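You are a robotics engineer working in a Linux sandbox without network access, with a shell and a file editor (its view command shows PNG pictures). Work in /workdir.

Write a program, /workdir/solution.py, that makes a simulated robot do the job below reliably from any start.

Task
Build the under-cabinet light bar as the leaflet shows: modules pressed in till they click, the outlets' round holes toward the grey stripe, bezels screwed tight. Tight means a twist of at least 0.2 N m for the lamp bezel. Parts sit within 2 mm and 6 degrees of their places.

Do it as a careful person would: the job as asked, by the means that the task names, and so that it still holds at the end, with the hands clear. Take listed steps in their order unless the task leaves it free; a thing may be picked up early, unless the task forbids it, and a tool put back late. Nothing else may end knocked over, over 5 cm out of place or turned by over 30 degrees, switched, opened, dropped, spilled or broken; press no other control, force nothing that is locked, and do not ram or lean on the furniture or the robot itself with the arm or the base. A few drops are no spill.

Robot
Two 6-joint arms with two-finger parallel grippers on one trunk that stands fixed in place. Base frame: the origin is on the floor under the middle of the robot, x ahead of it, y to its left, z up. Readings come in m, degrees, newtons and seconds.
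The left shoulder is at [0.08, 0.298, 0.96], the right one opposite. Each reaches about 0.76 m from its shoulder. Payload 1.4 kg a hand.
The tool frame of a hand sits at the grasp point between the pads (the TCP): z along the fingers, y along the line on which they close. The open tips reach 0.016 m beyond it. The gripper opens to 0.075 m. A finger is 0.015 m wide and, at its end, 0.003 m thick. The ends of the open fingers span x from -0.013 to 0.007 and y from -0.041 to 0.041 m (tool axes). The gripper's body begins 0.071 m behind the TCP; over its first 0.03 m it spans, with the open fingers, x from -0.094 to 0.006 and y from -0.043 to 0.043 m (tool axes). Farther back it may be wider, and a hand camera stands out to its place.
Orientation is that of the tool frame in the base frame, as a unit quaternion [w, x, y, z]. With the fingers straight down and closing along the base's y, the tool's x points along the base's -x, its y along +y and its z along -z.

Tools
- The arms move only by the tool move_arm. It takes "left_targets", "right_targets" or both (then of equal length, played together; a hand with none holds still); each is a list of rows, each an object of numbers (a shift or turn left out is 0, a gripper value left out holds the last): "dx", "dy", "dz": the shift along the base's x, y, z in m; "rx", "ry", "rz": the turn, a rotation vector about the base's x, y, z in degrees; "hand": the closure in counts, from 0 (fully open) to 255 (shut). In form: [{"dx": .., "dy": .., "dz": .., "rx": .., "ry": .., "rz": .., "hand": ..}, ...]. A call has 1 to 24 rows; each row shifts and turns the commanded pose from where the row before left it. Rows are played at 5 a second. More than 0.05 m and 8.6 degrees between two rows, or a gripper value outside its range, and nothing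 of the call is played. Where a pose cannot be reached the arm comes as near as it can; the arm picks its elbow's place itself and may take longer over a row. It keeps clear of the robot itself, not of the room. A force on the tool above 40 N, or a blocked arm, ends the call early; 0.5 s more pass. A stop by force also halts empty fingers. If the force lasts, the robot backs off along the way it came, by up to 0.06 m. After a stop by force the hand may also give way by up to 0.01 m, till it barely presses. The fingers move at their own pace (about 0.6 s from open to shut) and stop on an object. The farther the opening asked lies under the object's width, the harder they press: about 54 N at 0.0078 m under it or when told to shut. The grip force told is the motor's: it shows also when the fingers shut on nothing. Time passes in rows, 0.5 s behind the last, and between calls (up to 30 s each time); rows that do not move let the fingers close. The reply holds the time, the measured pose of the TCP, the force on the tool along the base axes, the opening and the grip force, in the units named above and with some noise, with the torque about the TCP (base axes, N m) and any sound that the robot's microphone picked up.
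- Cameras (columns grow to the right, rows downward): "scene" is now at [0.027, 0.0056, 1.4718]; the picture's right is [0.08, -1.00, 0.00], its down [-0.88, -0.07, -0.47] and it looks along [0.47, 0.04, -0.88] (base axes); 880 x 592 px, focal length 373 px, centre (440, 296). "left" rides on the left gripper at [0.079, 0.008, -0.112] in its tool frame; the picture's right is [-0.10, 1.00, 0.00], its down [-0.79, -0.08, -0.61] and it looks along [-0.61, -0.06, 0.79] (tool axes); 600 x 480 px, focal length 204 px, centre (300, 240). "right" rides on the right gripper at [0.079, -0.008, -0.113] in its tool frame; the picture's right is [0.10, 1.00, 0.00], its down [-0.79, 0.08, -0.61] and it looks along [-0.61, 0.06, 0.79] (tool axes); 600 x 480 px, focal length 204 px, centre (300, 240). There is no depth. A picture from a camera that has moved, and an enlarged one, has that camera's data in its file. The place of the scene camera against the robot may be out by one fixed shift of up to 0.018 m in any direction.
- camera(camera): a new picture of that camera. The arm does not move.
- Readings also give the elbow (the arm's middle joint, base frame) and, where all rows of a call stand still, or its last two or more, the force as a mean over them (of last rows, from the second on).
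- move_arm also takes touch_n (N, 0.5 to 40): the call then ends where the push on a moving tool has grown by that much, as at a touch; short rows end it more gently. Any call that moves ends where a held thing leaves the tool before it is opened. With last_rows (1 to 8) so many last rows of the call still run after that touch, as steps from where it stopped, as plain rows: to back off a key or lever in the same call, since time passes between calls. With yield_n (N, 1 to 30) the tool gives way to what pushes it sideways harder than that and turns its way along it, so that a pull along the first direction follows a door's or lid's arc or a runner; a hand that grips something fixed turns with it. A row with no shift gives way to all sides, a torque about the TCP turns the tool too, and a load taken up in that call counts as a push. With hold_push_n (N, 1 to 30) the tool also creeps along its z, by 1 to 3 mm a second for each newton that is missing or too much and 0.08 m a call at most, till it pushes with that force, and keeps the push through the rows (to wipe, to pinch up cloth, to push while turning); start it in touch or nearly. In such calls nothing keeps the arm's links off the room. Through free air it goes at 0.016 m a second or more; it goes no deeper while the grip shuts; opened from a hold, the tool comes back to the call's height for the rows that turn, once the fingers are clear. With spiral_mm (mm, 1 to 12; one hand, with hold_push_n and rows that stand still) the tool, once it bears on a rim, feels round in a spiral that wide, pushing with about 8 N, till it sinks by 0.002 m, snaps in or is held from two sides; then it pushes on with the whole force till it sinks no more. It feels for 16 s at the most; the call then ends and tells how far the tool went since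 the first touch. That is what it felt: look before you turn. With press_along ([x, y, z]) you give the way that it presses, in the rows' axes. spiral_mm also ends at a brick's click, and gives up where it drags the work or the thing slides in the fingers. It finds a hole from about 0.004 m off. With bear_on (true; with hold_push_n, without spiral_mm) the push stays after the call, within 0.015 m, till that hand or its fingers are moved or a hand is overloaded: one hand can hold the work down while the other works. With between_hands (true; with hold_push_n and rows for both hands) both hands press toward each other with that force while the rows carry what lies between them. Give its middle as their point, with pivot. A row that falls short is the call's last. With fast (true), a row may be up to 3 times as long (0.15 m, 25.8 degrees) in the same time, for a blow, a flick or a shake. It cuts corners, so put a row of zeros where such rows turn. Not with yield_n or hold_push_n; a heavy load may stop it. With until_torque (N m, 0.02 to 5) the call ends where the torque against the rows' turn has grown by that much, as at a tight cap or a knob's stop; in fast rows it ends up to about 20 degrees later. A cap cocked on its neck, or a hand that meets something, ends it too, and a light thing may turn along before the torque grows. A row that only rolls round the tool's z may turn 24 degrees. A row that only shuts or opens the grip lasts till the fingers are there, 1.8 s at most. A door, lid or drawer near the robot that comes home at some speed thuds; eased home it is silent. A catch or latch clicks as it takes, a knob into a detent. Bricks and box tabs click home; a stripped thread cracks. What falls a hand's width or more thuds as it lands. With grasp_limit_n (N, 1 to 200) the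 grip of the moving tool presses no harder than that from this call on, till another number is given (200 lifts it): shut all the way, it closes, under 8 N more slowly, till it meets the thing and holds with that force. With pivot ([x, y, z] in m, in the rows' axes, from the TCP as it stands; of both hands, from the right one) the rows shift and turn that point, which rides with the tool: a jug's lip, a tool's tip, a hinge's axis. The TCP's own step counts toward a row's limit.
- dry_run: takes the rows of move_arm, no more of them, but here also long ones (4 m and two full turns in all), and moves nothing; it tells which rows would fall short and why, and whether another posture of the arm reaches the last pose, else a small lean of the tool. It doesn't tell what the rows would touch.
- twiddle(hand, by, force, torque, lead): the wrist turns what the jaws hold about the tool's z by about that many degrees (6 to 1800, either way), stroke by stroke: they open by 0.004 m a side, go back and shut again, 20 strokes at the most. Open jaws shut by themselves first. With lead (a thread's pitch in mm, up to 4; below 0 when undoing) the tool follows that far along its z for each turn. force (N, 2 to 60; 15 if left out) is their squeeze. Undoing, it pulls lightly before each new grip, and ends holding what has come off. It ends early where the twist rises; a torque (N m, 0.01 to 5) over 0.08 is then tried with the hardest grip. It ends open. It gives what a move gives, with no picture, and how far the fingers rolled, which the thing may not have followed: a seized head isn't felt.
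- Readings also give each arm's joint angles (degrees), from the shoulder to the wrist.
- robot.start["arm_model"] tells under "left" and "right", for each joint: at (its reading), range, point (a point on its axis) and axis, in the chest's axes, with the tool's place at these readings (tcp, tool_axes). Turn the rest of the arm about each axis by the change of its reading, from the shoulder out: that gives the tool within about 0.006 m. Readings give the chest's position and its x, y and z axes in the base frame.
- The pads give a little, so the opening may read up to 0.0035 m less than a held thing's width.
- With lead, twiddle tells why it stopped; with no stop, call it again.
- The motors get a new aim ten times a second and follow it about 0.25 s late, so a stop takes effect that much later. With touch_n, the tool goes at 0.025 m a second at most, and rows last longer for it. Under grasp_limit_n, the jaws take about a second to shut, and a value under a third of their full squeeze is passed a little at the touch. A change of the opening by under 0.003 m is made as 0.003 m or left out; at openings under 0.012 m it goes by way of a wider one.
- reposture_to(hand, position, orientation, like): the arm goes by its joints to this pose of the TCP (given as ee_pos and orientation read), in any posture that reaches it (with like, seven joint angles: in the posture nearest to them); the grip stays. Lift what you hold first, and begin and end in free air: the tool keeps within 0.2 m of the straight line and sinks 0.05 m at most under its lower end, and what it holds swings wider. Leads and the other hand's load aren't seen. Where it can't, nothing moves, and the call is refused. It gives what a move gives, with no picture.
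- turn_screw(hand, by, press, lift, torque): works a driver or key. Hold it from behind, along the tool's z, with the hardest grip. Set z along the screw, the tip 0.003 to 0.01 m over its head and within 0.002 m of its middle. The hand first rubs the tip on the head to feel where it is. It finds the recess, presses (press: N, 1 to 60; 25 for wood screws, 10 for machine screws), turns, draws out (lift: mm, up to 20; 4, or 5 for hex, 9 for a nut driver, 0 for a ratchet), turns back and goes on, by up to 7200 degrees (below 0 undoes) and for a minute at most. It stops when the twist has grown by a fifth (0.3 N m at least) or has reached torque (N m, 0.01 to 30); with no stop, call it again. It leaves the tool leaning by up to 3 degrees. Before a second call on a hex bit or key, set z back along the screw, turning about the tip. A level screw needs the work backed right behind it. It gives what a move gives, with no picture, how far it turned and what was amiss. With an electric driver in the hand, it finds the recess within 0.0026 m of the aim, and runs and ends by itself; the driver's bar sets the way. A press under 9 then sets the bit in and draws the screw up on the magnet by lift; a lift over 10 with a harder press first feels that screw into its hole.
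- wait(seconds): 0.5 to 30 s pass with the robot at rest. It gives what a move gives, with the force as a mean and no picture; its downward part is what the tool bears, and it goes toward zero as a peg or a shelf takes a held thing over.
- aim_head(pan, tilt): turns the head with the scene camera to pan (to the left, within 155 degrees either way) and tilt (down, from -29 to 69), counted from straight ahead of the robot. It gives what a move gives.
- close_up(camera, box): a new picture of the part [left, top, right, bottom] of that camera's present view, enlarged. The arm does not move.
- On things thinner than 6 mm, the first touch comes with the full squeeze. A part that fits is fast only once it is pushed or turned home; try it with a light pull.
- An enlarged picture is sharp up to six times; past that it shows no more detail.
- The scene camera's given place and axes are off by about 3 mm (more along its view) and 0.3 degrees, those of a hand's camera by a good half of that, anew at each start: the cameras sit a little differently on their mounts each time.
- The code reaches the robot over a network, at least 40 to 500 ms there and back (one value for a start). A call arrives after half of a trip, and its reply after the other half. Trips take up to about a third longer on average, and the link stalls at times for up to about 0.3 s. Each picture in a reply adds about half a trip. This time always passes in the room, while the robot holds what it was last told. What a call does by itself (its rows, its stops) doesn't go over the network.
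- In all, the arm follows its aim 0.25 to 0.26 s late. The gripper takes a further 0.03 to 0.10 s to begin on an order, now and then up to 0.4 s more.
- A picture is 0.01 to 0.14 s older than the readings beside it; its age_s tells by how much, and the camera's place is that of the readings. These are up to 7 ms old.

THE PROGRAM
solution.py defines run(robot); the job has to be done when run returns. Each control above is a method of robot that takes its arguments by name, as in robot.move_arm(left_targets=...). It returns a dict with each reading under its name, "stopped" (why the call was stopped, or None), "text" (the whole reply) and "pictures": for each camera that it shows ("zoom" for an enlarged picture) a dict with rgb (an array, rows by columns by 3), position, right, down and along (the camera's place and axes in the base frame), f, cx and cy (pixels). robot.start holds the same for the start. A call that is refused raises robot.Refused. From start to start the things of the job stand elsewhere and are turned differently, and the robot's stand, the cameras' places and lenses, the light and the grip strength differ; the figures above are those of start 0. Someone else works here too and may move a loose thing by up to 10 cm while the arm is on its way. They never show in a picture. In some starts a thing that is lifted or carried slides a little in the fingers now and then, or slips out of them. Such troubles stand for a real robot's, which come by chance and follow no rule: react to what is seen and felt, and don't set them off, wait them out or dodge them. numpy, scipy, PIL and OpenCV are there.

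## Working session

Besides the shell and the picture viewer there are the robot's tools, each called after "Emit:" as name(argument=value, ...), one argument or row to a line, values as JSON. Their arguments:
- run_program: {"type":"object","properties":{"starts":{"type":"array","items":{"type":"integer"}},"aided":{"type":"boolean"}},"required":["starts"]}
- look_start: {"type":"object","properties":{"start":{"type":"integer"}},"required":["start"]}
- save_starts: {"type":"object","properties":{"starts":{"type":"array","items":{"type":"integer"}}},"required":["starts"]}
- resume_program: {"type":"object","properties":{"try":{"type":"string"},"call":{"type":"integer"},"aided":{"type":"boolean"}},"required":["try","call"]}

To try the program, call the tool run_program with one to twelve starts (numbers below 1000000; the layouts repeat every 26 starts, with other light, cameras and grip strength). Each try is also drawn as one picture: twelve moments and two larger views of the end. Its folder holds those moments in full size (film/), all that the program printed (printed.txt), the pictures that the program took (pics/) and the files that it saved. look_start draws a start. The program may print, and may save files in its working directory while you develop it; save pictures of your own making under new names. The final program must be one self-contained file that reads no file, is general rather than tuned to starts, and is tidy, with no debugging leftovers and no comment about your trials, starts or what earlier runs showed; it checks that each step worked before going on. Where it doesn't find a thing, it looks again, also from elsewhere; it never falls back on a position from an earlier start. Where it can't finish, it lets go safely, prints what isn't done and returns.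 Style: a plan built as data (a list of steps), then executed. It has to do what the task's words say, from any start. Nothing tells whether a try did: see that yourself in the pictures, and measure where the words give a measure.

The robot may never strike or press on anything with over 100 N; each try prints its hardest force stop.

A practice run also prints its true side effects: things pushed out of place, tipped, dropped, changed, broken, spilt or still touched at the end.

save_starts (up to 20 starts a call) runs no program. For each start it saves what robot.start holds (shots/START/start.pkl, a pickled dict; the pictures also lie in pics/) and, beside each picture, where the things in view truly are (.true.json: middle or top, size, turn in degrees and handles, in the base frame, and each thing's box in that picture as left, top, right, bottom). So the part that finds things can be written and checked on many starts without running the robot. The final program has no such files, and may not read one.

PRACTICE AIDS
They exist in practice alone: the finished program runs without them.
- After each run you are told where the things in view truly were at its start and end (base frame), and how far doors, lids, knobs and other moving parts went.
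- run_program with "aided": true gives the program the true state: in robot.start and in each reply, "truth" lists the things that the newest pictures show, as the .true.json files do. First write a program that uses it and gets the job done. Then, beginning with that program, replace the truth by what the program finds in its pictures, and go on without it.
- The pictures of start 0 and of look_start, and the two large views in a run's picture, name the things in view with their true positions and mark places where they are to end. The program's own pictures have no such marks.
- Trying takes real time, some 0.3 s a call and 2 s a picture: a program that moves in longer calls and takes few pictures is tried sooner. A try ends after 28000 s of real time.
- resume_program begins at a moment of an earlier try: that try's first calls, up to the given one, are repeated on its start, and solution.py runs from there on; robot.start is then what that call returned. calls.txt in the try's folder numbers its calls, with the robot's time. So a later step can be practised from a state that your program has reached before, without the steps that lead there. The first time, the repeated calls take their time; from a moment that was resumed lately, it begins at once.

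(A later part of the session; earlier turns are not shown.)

```bash
cd /workdir && ls -la src dev && wc -l src/*.py dev/*.py
```

```text
dev:
total 48
drwxr-xr-x 3 agent agent 4096 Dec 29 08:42 .
drwxr-xr-x 8 agent agent 4096 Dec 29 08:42 ..
drwxr-xr-x 2 agent agent 4096 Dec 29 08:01 __pycache__
-rw-r--r-- 1 agent agent 3832 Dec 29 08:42 dbg.py
-rw-r--r-- 1 agent agent 6686 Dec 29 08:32 exp.py
-rw-r--r-- 1 agent agent 6724 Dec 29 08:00 fit0.py
-rw-r--r-- 1 agent agent 6766 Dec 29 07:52 lib.py
-rw-r--r-- 1 agent agent  145 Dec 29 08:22 load.py
-rw-r--r-- 1 agent agent  615 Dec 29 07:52 sheet.py

src:
total 56
drwxr-xr-x 2 agent agent 4096 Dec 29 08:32 .
drwxr-xr-x 8 agent agent 4096 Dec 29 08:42 ..
-rw-r--r-- 1 agent agent 4602 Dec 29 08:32 a_geometry.py
-rw-r--r-- 1 agent agent 8244 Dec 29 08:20 b_shapes.py
-rw-r--r-- 1 agent agent 4899 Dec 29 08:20 c_vision.py
-rw-r--r-- 1 agent agent 9061 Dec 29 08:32 d_tracker.py
-rw-r--r-- 1 agent agent 5974 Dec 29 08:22 e_arm.py
  135 src/a_geometry.py
  200 src/b_shapes.py
   95 src/c_vision.py
  178 src/d_tracker.py
  132 src/e_arm.py
   67 dev/dbg.py
   94 dev/exp.py
   98 dev/fit0.py
  113 dev/lib.py
    3 dev/load.py
   12 dev/sheet.py
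 1127 total
```

```bash
cd /workdir && cat src/a_geometry.py src/b_shapes.py
```

```text
"""Builds the under-cabinet light bar with two arms and three cameras."""
import itertools
import math

import cv2
import numpy as np
from scipy.spatial import ConvexHull
from scipy.spatial.transform import Rotation

MM = 0.001
DEG = math.pi / 180
TABLE_Z = 0.74
BAR_Z = 0.773
SIDES = ("left", "right")


# ---------------------------------------------------------------- poses

def turn(axis, angle):
    """Rotation by an angle in degrees about x (0), y (1) or z (2)."""
    c, s = math.cos(angle * DEG), math.sin(angle * DEG)
    if axis == 0:
        return np.array([[1, 0, 0], [0, c, -s], [0, s, c]])
    if axis == 1:
        return np.array([[c, 0, s], [0, 1, 0], [-s, 0, c]])
    return np.array([[c, -s, 0], [s, c, 0], [0, 0, 1]])


def rot(vector):
    x, y, z = vector
    angle = math.sqrt(x * x + y * y + z * z) + 1e-30
    k = np.array([[0, -z, y], [z, 0, -x], [-y, x, 0]]) / angle
    return np.eye(3) + math.sin(angle) * k + (1 - math.cos(angle)) * k @ k


def rotvec(matrix):
    v = 0.5 * np.array([matrix[2, 1] - matrix[1, 2], matrix[0, 2] - matrix[2, 0], matrix[1, 0] - matrix[0, 1]])
    sine, cosine = math.sqrt(v @ v), (np.trace(matrix) - 1) / 2
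    if cosine < -0.9:
        return Rotation.from_matrix(matrix).as_rotvec()
    return v * math.atan2(sine, cosine) / (sine + 1e-30)


def frame(position=(0, 0, 0), rotation=None):
    pose = np.eye(4)
    pose[:3, 3] = position
    if rotation is not None:
        pose[:3, :3] = rotation
    return pose


def upright(x, y, z, yaw=0.0):
    return frame((x, y, z), turn(2, yaw))


def inverse(pose):
    return frame(-pose[:3, :3].T @ pose[:3, 3], pose[:3, :3].T)


def shifted(pose, shift):
    return frame(pose[:3, 3] + shift, pose[:3, :3])


def raised(pose, height):
    return shifted(pose, (0, 0, height))


def apply(pose, points):
    return np.asarray(points) @ pose[:3, :3].T + pose[:3, 3]


def yaw_of(pose):
    return math.atan2(pose[1, 0] - pose[0, 1], pose[0, 0] + pose[1, 1]) / DEG


def lean_of(pose):
    return math.acos(min(1.0, max(-1.0, pose[2, 2]))) / DEG


def wrap(angle, period=360):
    return (angle + period / 2) % period - period / 2


def norm(vector):
    return float(np.linalg.norm(vector))


def unit(vectors):
    return vectors / (np.linalg.norm(vectors, axis=-1, keepdims=True) + 1e-12)


def attitude(heading, tilt, bank=0.0):
    """Fingers down, leaning toward the heading by tilt; bank lifts one end of the closing line."""
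    return turn(2, heading) @ turn(0, bank) @ turn(1, -tilt) @ np.diag([-1.0, 1.0, -1.0])


# ---------------------------------------------------------------- kinematics

ARM_BASE = {"left": np.array([0.06, 0.3, 0.96]), "right": np.array([0.06, -0.3, 0.96])}
SHOULDER, UPPER_ARM, FOREARM, WRIST = 0.02, 0.264, 0.2522, 0.074
HAND = np.array([0.044, 0.0, 0.1663])
JOINT_LOW = np.array([-120, -80, 0, -72, -86, -116])
JOINT_HIGH = np.array([120, 114, 155, 99, 86, 116])


def forward(side, q):
    """Tool pose for swing, shoulder, elbow, wrist pitch, wrist yaw and roll in degrees."""
    a, b, c = q[1] * DEG, (q[1] + q[2]) * DEG, (q[1] + q[2] + q[3]) * DEG
    out = SHOULDER + UPPER_ARM * math.sin(a) + FOREARM * math.sin(b) + WRIST * math.sin(c)
    up = UPPER_ARM * math.cos(a) + FOREARM * math.cos(b) + WRIST * math.cos(c)
    swing = turn(2, q[0])
    rotation = swing @ turn(1, c / DEG) @ turn(0, q[4]) @ turn(2, q[5])
    return frame(ARM_BASE[side] + swing @ (out, 0, up) + rotation @ HAND, rotation)


def solve(side, rotations, positions):
    """Joint angles and spare reach for one or many tool poses."""
    w = positions - rotations @ HAND - ARM_BASE[side]
    swing = np.arctan2(w[..., 1], w[..., 0])
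    cs, sn = np.cos(swing)[..., None], np.sin(swing)[..., None]
    ahead = cs * rotations[..., 0, :] + sn * rotations[..., 1, :]
    across = cs * rotations[..., 1, :] - sn * rotations[..., 0, :]
    pitch = np.arctan2(ahead[..., 2], rotations[..., 2, 2]) % (2 * np.pi)
    out = np.hypot(w[..., 0], w[..., 1]) - SHOULDER - WRIST * np.sin(pitch)
    up = w[..., 2] - WRIST * np.cos(pitch)
    span = np.hypot(out, up)
    elbow = np.arccos(np.clip((span ** 2 - UPPER_ARM ** 2 - FOREARM ** 2) / (2 * UPPER_ARM * FOREARM), -1, 1))
    shoulder = np.arctan2(out, up) - np.arctan2(FOREARM * np.sin(elbow), UPPER_ARM + FOREARM * np.cos(elbow))
    q = np.stack([swing, shoulder, elbow, pitch - shoulder - elbow, np.arcsin(np.clip(-across[..., 2], -1, 1)),
                  np.arctan2(across[..., 0], across[..., 1])], -1)
    return q / DEG, UPPER_ARM + FOREARM - span


def joints(side, pose):
    return solve(side, pose[:3, :3], pose[:3, 3])[0]
# ---------------------------------------------------------------- shapes (given in mm)

class Shape:
    """Edges for matching against pictures and convex solids for hiding them.

    The origin is the middle of the underside. Polarity +1 means brighter on the left of an
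    edge's direction as seen from the camera, -1 darker, 0 not known.
    """

    def __init__(self):
        self.samples = np.zeros((0, 12))
        self.cones = []
        self.solids = []
        self.corners = np.zeros((0, 3))

    def _add(self, points, tangents, polarity, out=(0, 0, 0), fillet=0.0, weight=1.0):
        block = np.zeros((len(points), 12))
        block[:, :3], block[:, 3:6], block[:, 6:9] = points * MM, tangents, out
        block[:, 9:] = polarity, fillet * MM, weight
        self.samples = np.vstack([self.samples, block])

    def line(self, a, b, polarity=0, step=1.5, trim=1.0, **more):
        a, b = np.array(a, float), np.array(b, float)
        length = norm(b - a)
        along = np.linspace(trim, length - trim, max(2, int(length / step)))
        self._add(a + along[:, None] * unit(b - a), unit(b - a), polarity, **more)

    def rectangle(self, x, y, z, half_x, half_y, polarity=0, rise=1, **more):
        corners = [(x - half_x, y - half_y, z), (x + half_x, y - half_y, z),
                   (x + half_x, y + half_y, z), (x - half_x, y + half_y, z)]
        for k, side in enumerate([(0, -1), (1, 0), (0, 1), (-1, 0)]):
            self.line(corners[k], corners[(k + 1) % 4], polarity, out=unit(np.array([*side, rise])), **more)

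    def circle(self, radius, z, polarity=0, y=0.0, rise=1, **more):
        angles = np.linspace(0, 2 * np.pi, int(radius * 3.5) + 8, endpoint=False)
        radial = np.c_[np.cos(angles), np.sin(angles), 0 * angles]
        self._add(radial * radius + (0, y, z), np.cross((0, 0, 1), radial), polarity,
                  out=unit(radial + (0, 0, rise)), **more)

    def solid(self, corners):
        corners = np.array(corners, float) * MM
        self.solids.append(np.unique(ConvexHull(corners).equations.round(7), axis=0))
        self.corners = np.vstack([self.corners, corners])

    def box(self, x, y, z):
        self.solid(list(itertools.product(x, y, z)))

    def block(self, half_x, half_y, low, high, fillet=0.0, top=1.0, bottom=1.0):
        """A box with its edges; top and bottom weigh the level ones."""
        self.box((-half_x, half_x), (-half_y, half_y), (low, high))
        trim = 1.0 + fillet
        if top:
            self.rectangle(0, 0, high, half_x, half_y, fillet=fillet, trim=trim, weight=top)
        if bottom:
            self.rectangle(0, 0, low, half_x, half_y, rise=-1, fillet=fillet, trim=trim, weight=bottom)
        for i, j in itertools.product((-1, 1), repeat=2):
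            self.line((i * half_x, j * half_y, low), (i * half_x, j * half_y, high),
                      out=unit(np.array([i, j, 0])), fillet=fillet, trim=trim)

    def cone(self, low_radius, low, high_radius, high, y=0.0, outline=True):
        angles = np.arange(24) * np.pi / 12
        self.solid([(r * math.cos(a), y + r * math.sin(a), z)
                    for r, z in ((low_radius, low), (high_radius, high)) for a in angles])
        if outline:
            self.cones.append(np.array([low_radius, low, high_radius, high]) * MM)

    def edges(self, eye):
        """Points, directions, polarities and weights of the edges that show from a point."""
        s = self.samples
        points, tangents, out, fillet = s[:, :3], s[:, 3:6], s[:, 6:9], s[:, 10:11]
        grazing = unit(np.cross(tangents, points - eye))
        facing = (grazing * out).sum(1, keepdims=True)
        outline = abs(facing) > math.sqrt(0.5)
        points = points + fillet * (np.where(outline, grazing * np.sign(facing), out) - math.sqrt(2) * out)
        found = [np.c_[points, tangents, s[:, 9], s[:, 11] * np.where(outline | (fillet == 0), 1, 0.15)[:, 0]]]
        for low_radius, low, high_radius, high in self.cones:
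            slope = (high_radius - low_radius) / (high - low)
            cosine = (low_radius + slope * (eye[2] - low)) / (math.hypot(eye[0], eye[1]) + 1e-9)
            for sign in (-1, 1) if abs(cosine) < 0.95 else ():
                angle = math.atan2(eye[1], eye[0]) + sign * math.acos(cosine)
                radial = np.array([math.cos(angle), math.sin(angle), 0])
                a, b = radial * low_radius + (0, 0, low), radial * high_radius + (0, 0, high)
                steps = np.linspace(0.12, 0.88, max(2, int((high - low) / (1.5 * MM))))[:, None]
                found.append(np.c_[a + steps * (b - a), 0 * steps + unit(b - a), 0 * steps, 0 * steps + 1])
        found = np.vstack(found)
        return found[~self.hides(found[:, :3], eye, -0.75 * MM)]

    def hides(self, points, eye, margin):
        hidden = np.zeros(len(points), bool)
        for planes in self.solids:
            height = points @ planes[:, :3].T + planes[:, 3] - margin
            climb = (eye - points) @ planes[:, :3].T
            cross = -height / np.where(abs(climb) < 1e-12, 1e-12, climb)
            enter = np.where(climb <= -1e-12, cross, 0).max(1).clip(0)
            hidden |= enter < np.where(climb > -1e-12, cross, 1).min(1).clip(None, 1)
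        return hidden


SOCKETS = (172, 0, -172)
POCKETS = (110, 62, -62, -110)
BAR_END = 215


def bar_shape():
    """The housing; its origin is the middle of its top."""
    shape = Shape()
    shape.box((-40, 40), (-BAR_END, BAR_END), (-32, 0))
    shape.rectangle(0, 0, 0, 40, BAR_END, 1, step=2.5)
    for y in POCKETS:
        shape.rectangle(0, y, 0, 17.5, 14.5, -1)
    for y in SOCKETS:
        shape.circle(20, 5.8, -1, y=y)
        shape.cone(24, 0, 23.5, 5.8, y=y, outline=False)
    return shape


def module_shape(kind):
    shape = Shape()
    shape.block(17.25, 14.25, 0, 21.3, top=0)
    shape.block(21, 17.5, 21.3, 32, fillet=1.2)
    if kind == "switch":
        shape.box((-12.5, 12.5), (-9, 9), (32, 35.2))
        shape.rectangle(0, 0, 35.2, 12.5, 9, weight=0.2)
    if kind == "usb":
        for x in (-6.8, 6.8):
            shape.rectangle(x, 0, 32, 2.75, 7.25, weight=0.2)
    return shape


def cover_shape():
    """The slot opens toward -y."""
    shape = Shape()
    shape.box((-40, 40), (-8, 8), (0, 30))
    shape.rectangle(0, 0, 30, 40, 8, fillet=0.8, trim=2)
    shape.line((-40, 8, 0), (40, 8, 0))
    for x in (-1, 1):
        shape.line((40 * x, -8, 0), (40 * x, 8, 0))
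        shape.line((40 * x, -8, 0), (12.7 * x, -8, 0))
        for y in (-8, 8):
            shape.line((40 * x, y, 0), (40 * x, y, 29))
    return shape


def lamp_shape():
    shape = Shape()
    shape.cone(19.5, 0, 19.5, 15.6)
    shape.cone(8.2, 15.6, 7.3, 20.7)
    shape.circle(19.5, 15.6)
    shape.circle(19.5, 0, weight=0.5)
    shape.circle(19.5, 11.9, weight=0.3)
    shape.circle(19.5, 8.5, weight=0.3)
    shape.circle(8.2, 15.6, weight=0.3)
    shape.circle(7.3, 20.7, weight=0.5)
    return shape


def reflector_shape():
    shape = Shape()
    shape.cone(19, 0, 19, 11)
    shape.circle(19, 11)
    shape.circle(16.2, 11)
    shape.circle(19, 0, weight=0.5)
    return shape


def lens_shape():
    shape = Shape()
    shape.cone(19.5, 4, 19.5, 10.1)
    shape.circle(19.5, 10.1)
    shape.circle(19.5, 4)
    return shape


def bezel_shape():
    shape = Shape()
    shape.cone(28, 0, 28, 37.3)
    shape.circle(26.3, 39)
    shape.circle(15.6, 39, -1)
    shape.circle(28, 0, weight=0.5)
    return shape


def hand_shape(gap):
    """Fingers and gripper body in the tool frame."""
    shape = Shape()
    half = gap / MM / 2
    for side in (-1, 1):
        tip = [(x, side * (half + y), 15.5) for x in (-6, 7.2) for y in (0.3, 2.8)]
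        knee = [(x, side * (half + y), -12) for x in (-26, 7.6) for y in (0.3, 8)]
        root = [(x, side * (half + y), -60) for x in (-60, 8.5) for y in (2, 29)]
        shape.solid(tip + knee)
        shape.solid(knee + root)
    shape.box((-94, 9), (-70, 70), (-101, -68))
    return shape


BAR = bar_shape()
SHAPES = {"outlet": module_shape("outlet"), "usb": module_shape("usb"), "switch": module_shape("switch"),
          "cover": cover_shape(), "lamp": lamp_shape(), "reflector": reflector_shape(), "lens": lens_shape(),
          "bezel": bezel_shape()}
```

```bash
cd /workdir && cat src/c_vision.py src/d_tracker.py
```

```text
# ---------------------------------------------------------------- pictures

class Picture:
    """One camera picture with the camera's place as the robot reads it."""

    def __init__(self, camera, data):
        self.camera = camera
        self.rgb = np.asarray(data["rgb"])
        self.f, self.centre = float(data["f"]), np.array([data["cx"], data["cy"]], float)
        u, _, vt = np.linalg.svd(np.array([data["right"], data["down"], data["along"]], float).T)
        self.read = frame(data["position"], u @ vt)
        self.image = cv2.GaussianBlur(self.rgb.astype(np.float32), (0, 0), 0.8)
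        self.size = np.array(self.rgb.shape[1::-1])
        self.hand = None
        self._field = None

    def project(self, points):
        return self.centre + self.f * points[..., :2] / np.maximum(points[..., 2:], 1e-3)

    def inside(self, points, border=3):
        uv = self.project(points)
        return (points[..., 2] > 0.03) & ((uv > border) & (uv < self.size - border)).all(-1)

    def sample(self, uv, image=None):
        maps = (uv - 0.5).astype(np.float32).reshape(-1, uv.shape[-2], 2)
        values = cv2.remap(self.image if image is None else image, maps, None, cv2.INTER_LINEAR,
                           borderMode=cv2.BORDER_REPLICATE)
        return values.reshape(*uv.shape[:-1], -1)

    def normals(self, points, tangents):
        along = unit(self.project(points + 1e-4 * tangents) - self.project(points))
        return np.c_[along[:, 1], -along[:, 0]]

    def field(self):
        """Edge direction (as a doubled angle) and brightness slope, both scaled to at most one."""
        if self._field is None:
            self._field = edge_field(self.image)
        return self._field

    def trace(self, points, normals, polarity, reach):
        """Pixel offsets along the normals to the likeliest edges, and those edges' strength."""
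        steps = np.arange(-math.ceil(reach) - 2, math.ceil(reach) + 2.1, 0.5)
        lines = self.project(points)[:, None] + steps[:, None] * normals[:, None]
        across = normals[:, None, ::-1] * (1, -1)
        profile = sum(self.sample(lines + k * across) for k in (-1.2, 0, 1.2)) / 3
        slope = profile[:, 3:] - profile[:, :-3]
        size = np.sqrt((slope ** 2).mean(2))
        size = np.where(slope.sum(2) * polarity[:, None] < 0, 0.1 * size, size)
        steps = steps[:-3] + 0.75
        strength = size / (size + 3 + 0.03 * profile[:, 1:-2].mean(2))
        peak = (size[:, 1:-1] >= size[:, :-2]) & (size[:, 1:-1] > size[:, 2:])
        score = peak * (strength ** 2 * size ** 0.25 * np.exp(-0.5 * (steps / reach) ** 2))[:, 1:-1]
        rows, best = np.arange(len(points)), score.argmax(1) + 1
        a, b, c = size[rows, best - 1], size[rows, best], size[rows, best + 1]
        offset = steps[best] + 0.25 * np.clip((a - c) / np.minimum(a - 2 * b + c, -1e-6), -1, 1)
        brighter = slope[rows, best].mean(1) / (profile[rows, best + 1].mean(1) + 10)
        return offset + 0.45 * np.tanh(2 * brighter), strength[rows, best] * peak[rows, best - 1]


def edge_field(image, blur=1.0):
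    image = cv2.GaussianBlur(image, (0, 0), 0.7)
    gx, gy = cv2.Sobel(image, cv2.CV_32F, 1, 0) / 8, cv2.Sobel(image, cv2.CV_32F, 0, 1) / 8
    xx, yy, xy = (gx * gx).mean(2), (gy * gy).mean(2), (gx * gy).mean(2)
    power = xx + yy + (1.5 + 0.02 * image.mean(2)) ** 2
    field = np.dstack([(xx - yy) / power, 2 * xy / power, gx.mean(2) / np.sqrt(power), gy.mean(2) / np.sqrt(power)])
    return cv2.GaussianBlur(field, (0, 0), blur)


def edge_code(normals, polarity):
    """What edge_field holds on an ideal edge."""
    x, y, signed = normals[:, 0], normals[:, 1], abs(polarity)
    return np.c_[(x * x - y * y) * (1 - signed), 2 * x * y * (1 - signed), x * polarity, y * polarity]


def visible_edges(picture, shape, pose, blockers=()):
    """A shape's edges in camera axes; pose and the blockers' poses are in camera axes too."""
    edges = shape.edges(inverse(pose)[:3, 3])
    edges[:, :3], edges[:, 3:6] = apply(pose, edges[:, :3]), edges[:, 3:6] @ pose[:3, :3].T
    edges = edges[picture.inside(edges[:, :3])]
    for other, place, margin in blockers:
        back = inverse(place)
        edges = edges[~other.hides(apply(back, edges[:, :3]), back[:3, 3], margin)]
    return edges


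def best_shift(picture, edges, shifts):
    """Of the given shifts (camera axes), the one that lays the edges best on the picture."""
    if len(edges) < 12:
        return -1.0, shifts[0] * 0
    edges = edges[::max(1, len(edges) // 150)]
    code = edge_code(picture.normals(edges[:, :3], edges[:, 3:6]), edges[:, 6]) * edges[:, 7:]
    points = edges[None, :, :3] + shifts[:, None]
    values = picture.sample(picture.project(points), picture.field()) * picture.inside(points)[..., None]
    scores = np.einsum("snk,nk->s", values, code) / edges[:, 7].sum()
    return float(scores.max()), shifts[scores.argmax()]
# ---------------------------------------------------------------- where things truly are

ARM_STATE = {"left": 0, "right": 21}
SCENE_STATE, BAR_STATE, PART_STATE = slice(42, 48), slice(48, 51), slice(51, 57)
BACKLASH = 0.13
JOINT_SCATTER = 0.17


def twist(values):
    return frame(values[:3] * MM, rot(values[3:] * DEG))


class Tracker:
    """A Kalman filter over the arms' errors, the cameras' mounts, the bar and one part (mm, degrees).

    Each arm has six joint offsets, three sags, six mount errors and six offsets that fade as it moves.
    """

    def __init__(self):
        arm_mean = np.r_[np.zeros(6), 0.4, 0.15, 2.0, np.zeros(12)]
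        arm_spread = np.r_[[2.0] * 6, 0.4, 0.4, 1.5, [1.8] * 3, [0.17] * 3, [JOINT_SCATTER] * 6]
        self.state = np.r_[arm_mean, arm_mean, np.zeros(15)]
        self.cov = np.diag(np.r_[arm_spread, arm_spread, [10] * 3, [0.3] * 3, 30, 30, 5, np.zeros(6)] ** 2)
        self.mounts = {}
        self.shape, self.holder, self.nominal = None, None, None
        self.mounted = []

    def offsets(self, side, q, lag, state=None):
        own = (self.state if state is None else state)[ARM_STATE[side]:]
        a, b, c = np.sin(np.cumsum(q[1:4]) * DEG)
        wrist = 0.12 * c
        elbow = wrist + 0.48 * b
        sag = np.r_[0, own[6:9] * (elbow + 0.77 * a, elbow, wrist), 0, 0]
        return own[:6] + sag + own[15:21] - BACKLASH * lag

    def tool(self, side, q, lag, state=None):
        return forward(side, q + self.offsets(side, q, lag, state))

    def camera(self, picture, state=None):
        state = self.state if state is None else state
        if picture.hand is None:
            return picture.read @ twist(state[SCENE_STATE])
        side, (q, lag, _) = picture.camera, picture.hand
        return self.tool(side, q, lag, state) @ self.mount(side, state)

    def mount(self, side, state):
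        return self.mounts[side] @ twist(state[ARM_STATE[side] + 9:ARM_STATE[side] + 15])

    def bar(self, state=None):
        x, y, yaw = (self.state if state is None else state)[BAR_STATE]
        return upright(x * MM, y * MM, BAR_Z, yaw)

    def part(self, state=None):
        """The followed part's pose: in its holder's tool frame, else in the base frame."""
        return self.nominal @ twist((self.state if state is None else state)[PART_STATE])

    def follow(self, shape, pose, spread, holder=None):
        self.shape, self.holder, self.nominal = shape, holder, pose
        self.state[PART_STATE] = 0
        self.cov[PART_STATE], self.cov[:, PART_STATE] = 0, 0
        self.loosen(PART_STATE, spread)

    def loosen(self, where, spread):
        self.cov[where, where] += np.diag(np.array(spread, float) ** 2)

    def arm_moved(self, side, travel):
        keep = np.ones(len(self.state))
        where = slice(ARM_STATE[side] + 15, ARM_STATE[side] + 21)
        keep[where] = np.exp(-abs(travel) / 20)
        self.state *= keep
        self.cov *= np.outer(keep, keep)
        self.loosen(where, JOINT_SCATTER * np.sqrt(1 - keep[where] ** 2))

    def seen(self, picture, what, state=None):
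        """Pose of the bar, the part or the hand in the camera's axes."""
        state = self.state if state is None else state
        if what == "hand":
            return inverse(self.mount(picture.camera, state))
        if what == "part" and self.holder:
            return inverse(self.mount(self.holder, state)) @ self.part(state)
        return inverse(self.camera(picture, state)) @ (self.bar(state) if what == "bar" else self.part(state))

    def _slopes(self, picture, what):
        """How the pose in the camera's axes twists with each entry of the state."""
        back = inverse(self.seen(picture, what))
        slopes = np.zeros((6, len(self.state)))
        start = ARM_STATE.get(picture.camera)
        own = np.r_[SCENE_STATE] if start is None else np.arange(start, start + 21)
        for k in np.r_[own, BAR_STATE, PART_STATE]:
            state = self.state.copy()
            state[k] += 0.01
            change = self.seen(picture, what, state) @ back
            slopes[:, k] = np.r_[change[:3, 3], rotvec(change[:3, :3])] / 0.01
        return slopes

    def edges(self, picture, what):
        bar = self.seen(picture, "bar")
        blockers = [(shape, bar @ place, 1 * MM) for shape, place in self.mounted]
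        if picture.hand is not None:
            blockers.append((hand_shape(picture.hand[2]), self.seen(picture, "hand"), 1.2 * MM))
        if what == "bar":
            if self.shape is not None and self.holder in (None, picture.camera):
                blockers.append((self.shape, self.seen(picture, "part"), 1.5 * MM))
            return visible_edges(picture, BAR, bar, blockers)
        return visible_edges(picture, self.shape, self.seen(picture, "part"), blockers + [(BAR, bar, -0.5 * MM)])

    def _search(self, picture, what, prior, span, rolls):
        """Moves the state to the best of a grid of shifts across the view, and of rolls about it."""
        edges = self.edges(picture, what)
        if len(edges) < 12:
            return
        ray = unit(np.median(edges[:, :3], axis=0))
        middle = ray * np.median(np.linalg.norm(edges[:, :3], axis=1))
        a = unit(np.cross(ray, (0, 1, 0)))
        b = np.cross(ray, a)
        steps = np.linspace(-span, span, 2 * min(20, int(span * picture.f / middle[2] / 1.5) + 1) + 1)
        shifts = (steps[:, None, None] * a + steps[:, None] * b).reshape(-1, 3)
        trials = []
        for roll in rolls:
            rolled, spin = edges.copy(), rot(ray * roll * DEG)
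            rolled[:, :3], rolled[:, 3:6] = edges[:, :3] @ spin.T, edges[:, 3:6] @ spin.T
            trials.append((*best_shift(picture, rolled, shifts), roll))
        _, shift, roll = max(trials, key=lambda trial: trial[0])
        rows = [np.r_[a, np.cross(middle, a)], np.r_[b, np.cross(middle, b)], np.r_[0, 0, 0, ray]]
        used = 3 if len(rolls) > 1 else 2
        slopes = np.array(rows[:used]) @ self._slopes(picture, what)
        noise = np.diag(np.array([0.2 * MM, 0.2 * MM, 0.5 * DEG])[:used] ** 2)
        goal = np.array([shift @ a, shift @ b, roll * DEG])[:used]
        self.state = self.state + prior @ slopes.T @ np.linalg.solve(slopes @ prior @ slopes.T + noise, goal)

    def _measure(self, picture, what, reach, slopes):
        edges = self.edges(picture, what)
        if len(edges) < 12:
            return None
        points = edges[:, :3]
        normals = picture.normals(points, edges[:, 3:6])
        scale = picture.f / points[:, 2]
        reach = max(1.2, reach * MM * float(np.median(scale)))
        offset, strength = picture.trace(points, normals, edges[:, 6], reach)
        push = np.c_[normals, -(normals * points[:, :2]).sum(1) / points[:, 2]] * scale[:, None]
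        noise = np.hypot(0.3, 0.1 * MM * scale)
        return (np.c_[push, np.cross(points, push)] @ slopes, offset, strength, edges[:, 7], noise, reach)

    def fit(self, pictures, spans, rolls=(0,)):
        """Fits the things named in spans, each first sought that far (mm) from where it is expected.

        Returns the share of each thing's edges that were found where the fit puts them.
        """
        start, prior = self.state.copy(), self.cov
        for what, span in spans.items():
            if span:
                self._search(pictures[0 if what == "bar" else -1], what, prior, span * MM, rolls)
        pairs = [(picture, what) for picture in pictures for what in spans]
        reaches = (6, 4, 3, 2, 1.2, 0.7, 0.5) if len(rolls) > 1 else (2, 1.2, 0.7, 0.5)
        slopes, identity = None, np.eye(len(start))
        for reach in reaches:
            if slopes is None or reach > 1.5:
                slopes = [self._slopes(*pair) for pair in pairs]
            found = [self._measure(*pair, reach, slope) for pair, slope in zip(pairs, slopes)]
            step = np.zeros(len(start))
            for _ in range(4):
                normal, pull = 0 * identity, 0 * step
                for rows, offset, strength, weight, noise, pixels in filter(None, found):
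                    miss = (offset - rows @ step) / np.maximum(1.5 * noise, 0.4 * pixels)
                    weights = weight * strength ** 2 / (1 + miss ** 2) ** 2 / noise ** 2 / (1 + weight.sum() / 60)
                    normal += rows.T @ (rows * weights[:, None])
                    pull += rows.T @ (weights * offset)
                cov = np.linalg.solve(identity + prior @ normal, prior)
                step = start - self.state + cov @ (pull - normal @ (start - self.state))
            self.state = self.state + step
        self.cov = (cov + cov.T) / 2
        hits, totals = dict.fromkeys(spans, 0.0), dict.fromkeys(spans, 8.0)
        for (_, what), measured in zip(pairs, found):
            if measured:
                rows, offset, strength, weight, noise, _ = measured
                hits[what] += weight @ ((abs(offset - rows @ step) < 2.2 * noise) & (strength > 0.35))
                totals[what] += weight.sum()
        return {what: hits[what] / totals[what] for what in spans}
```

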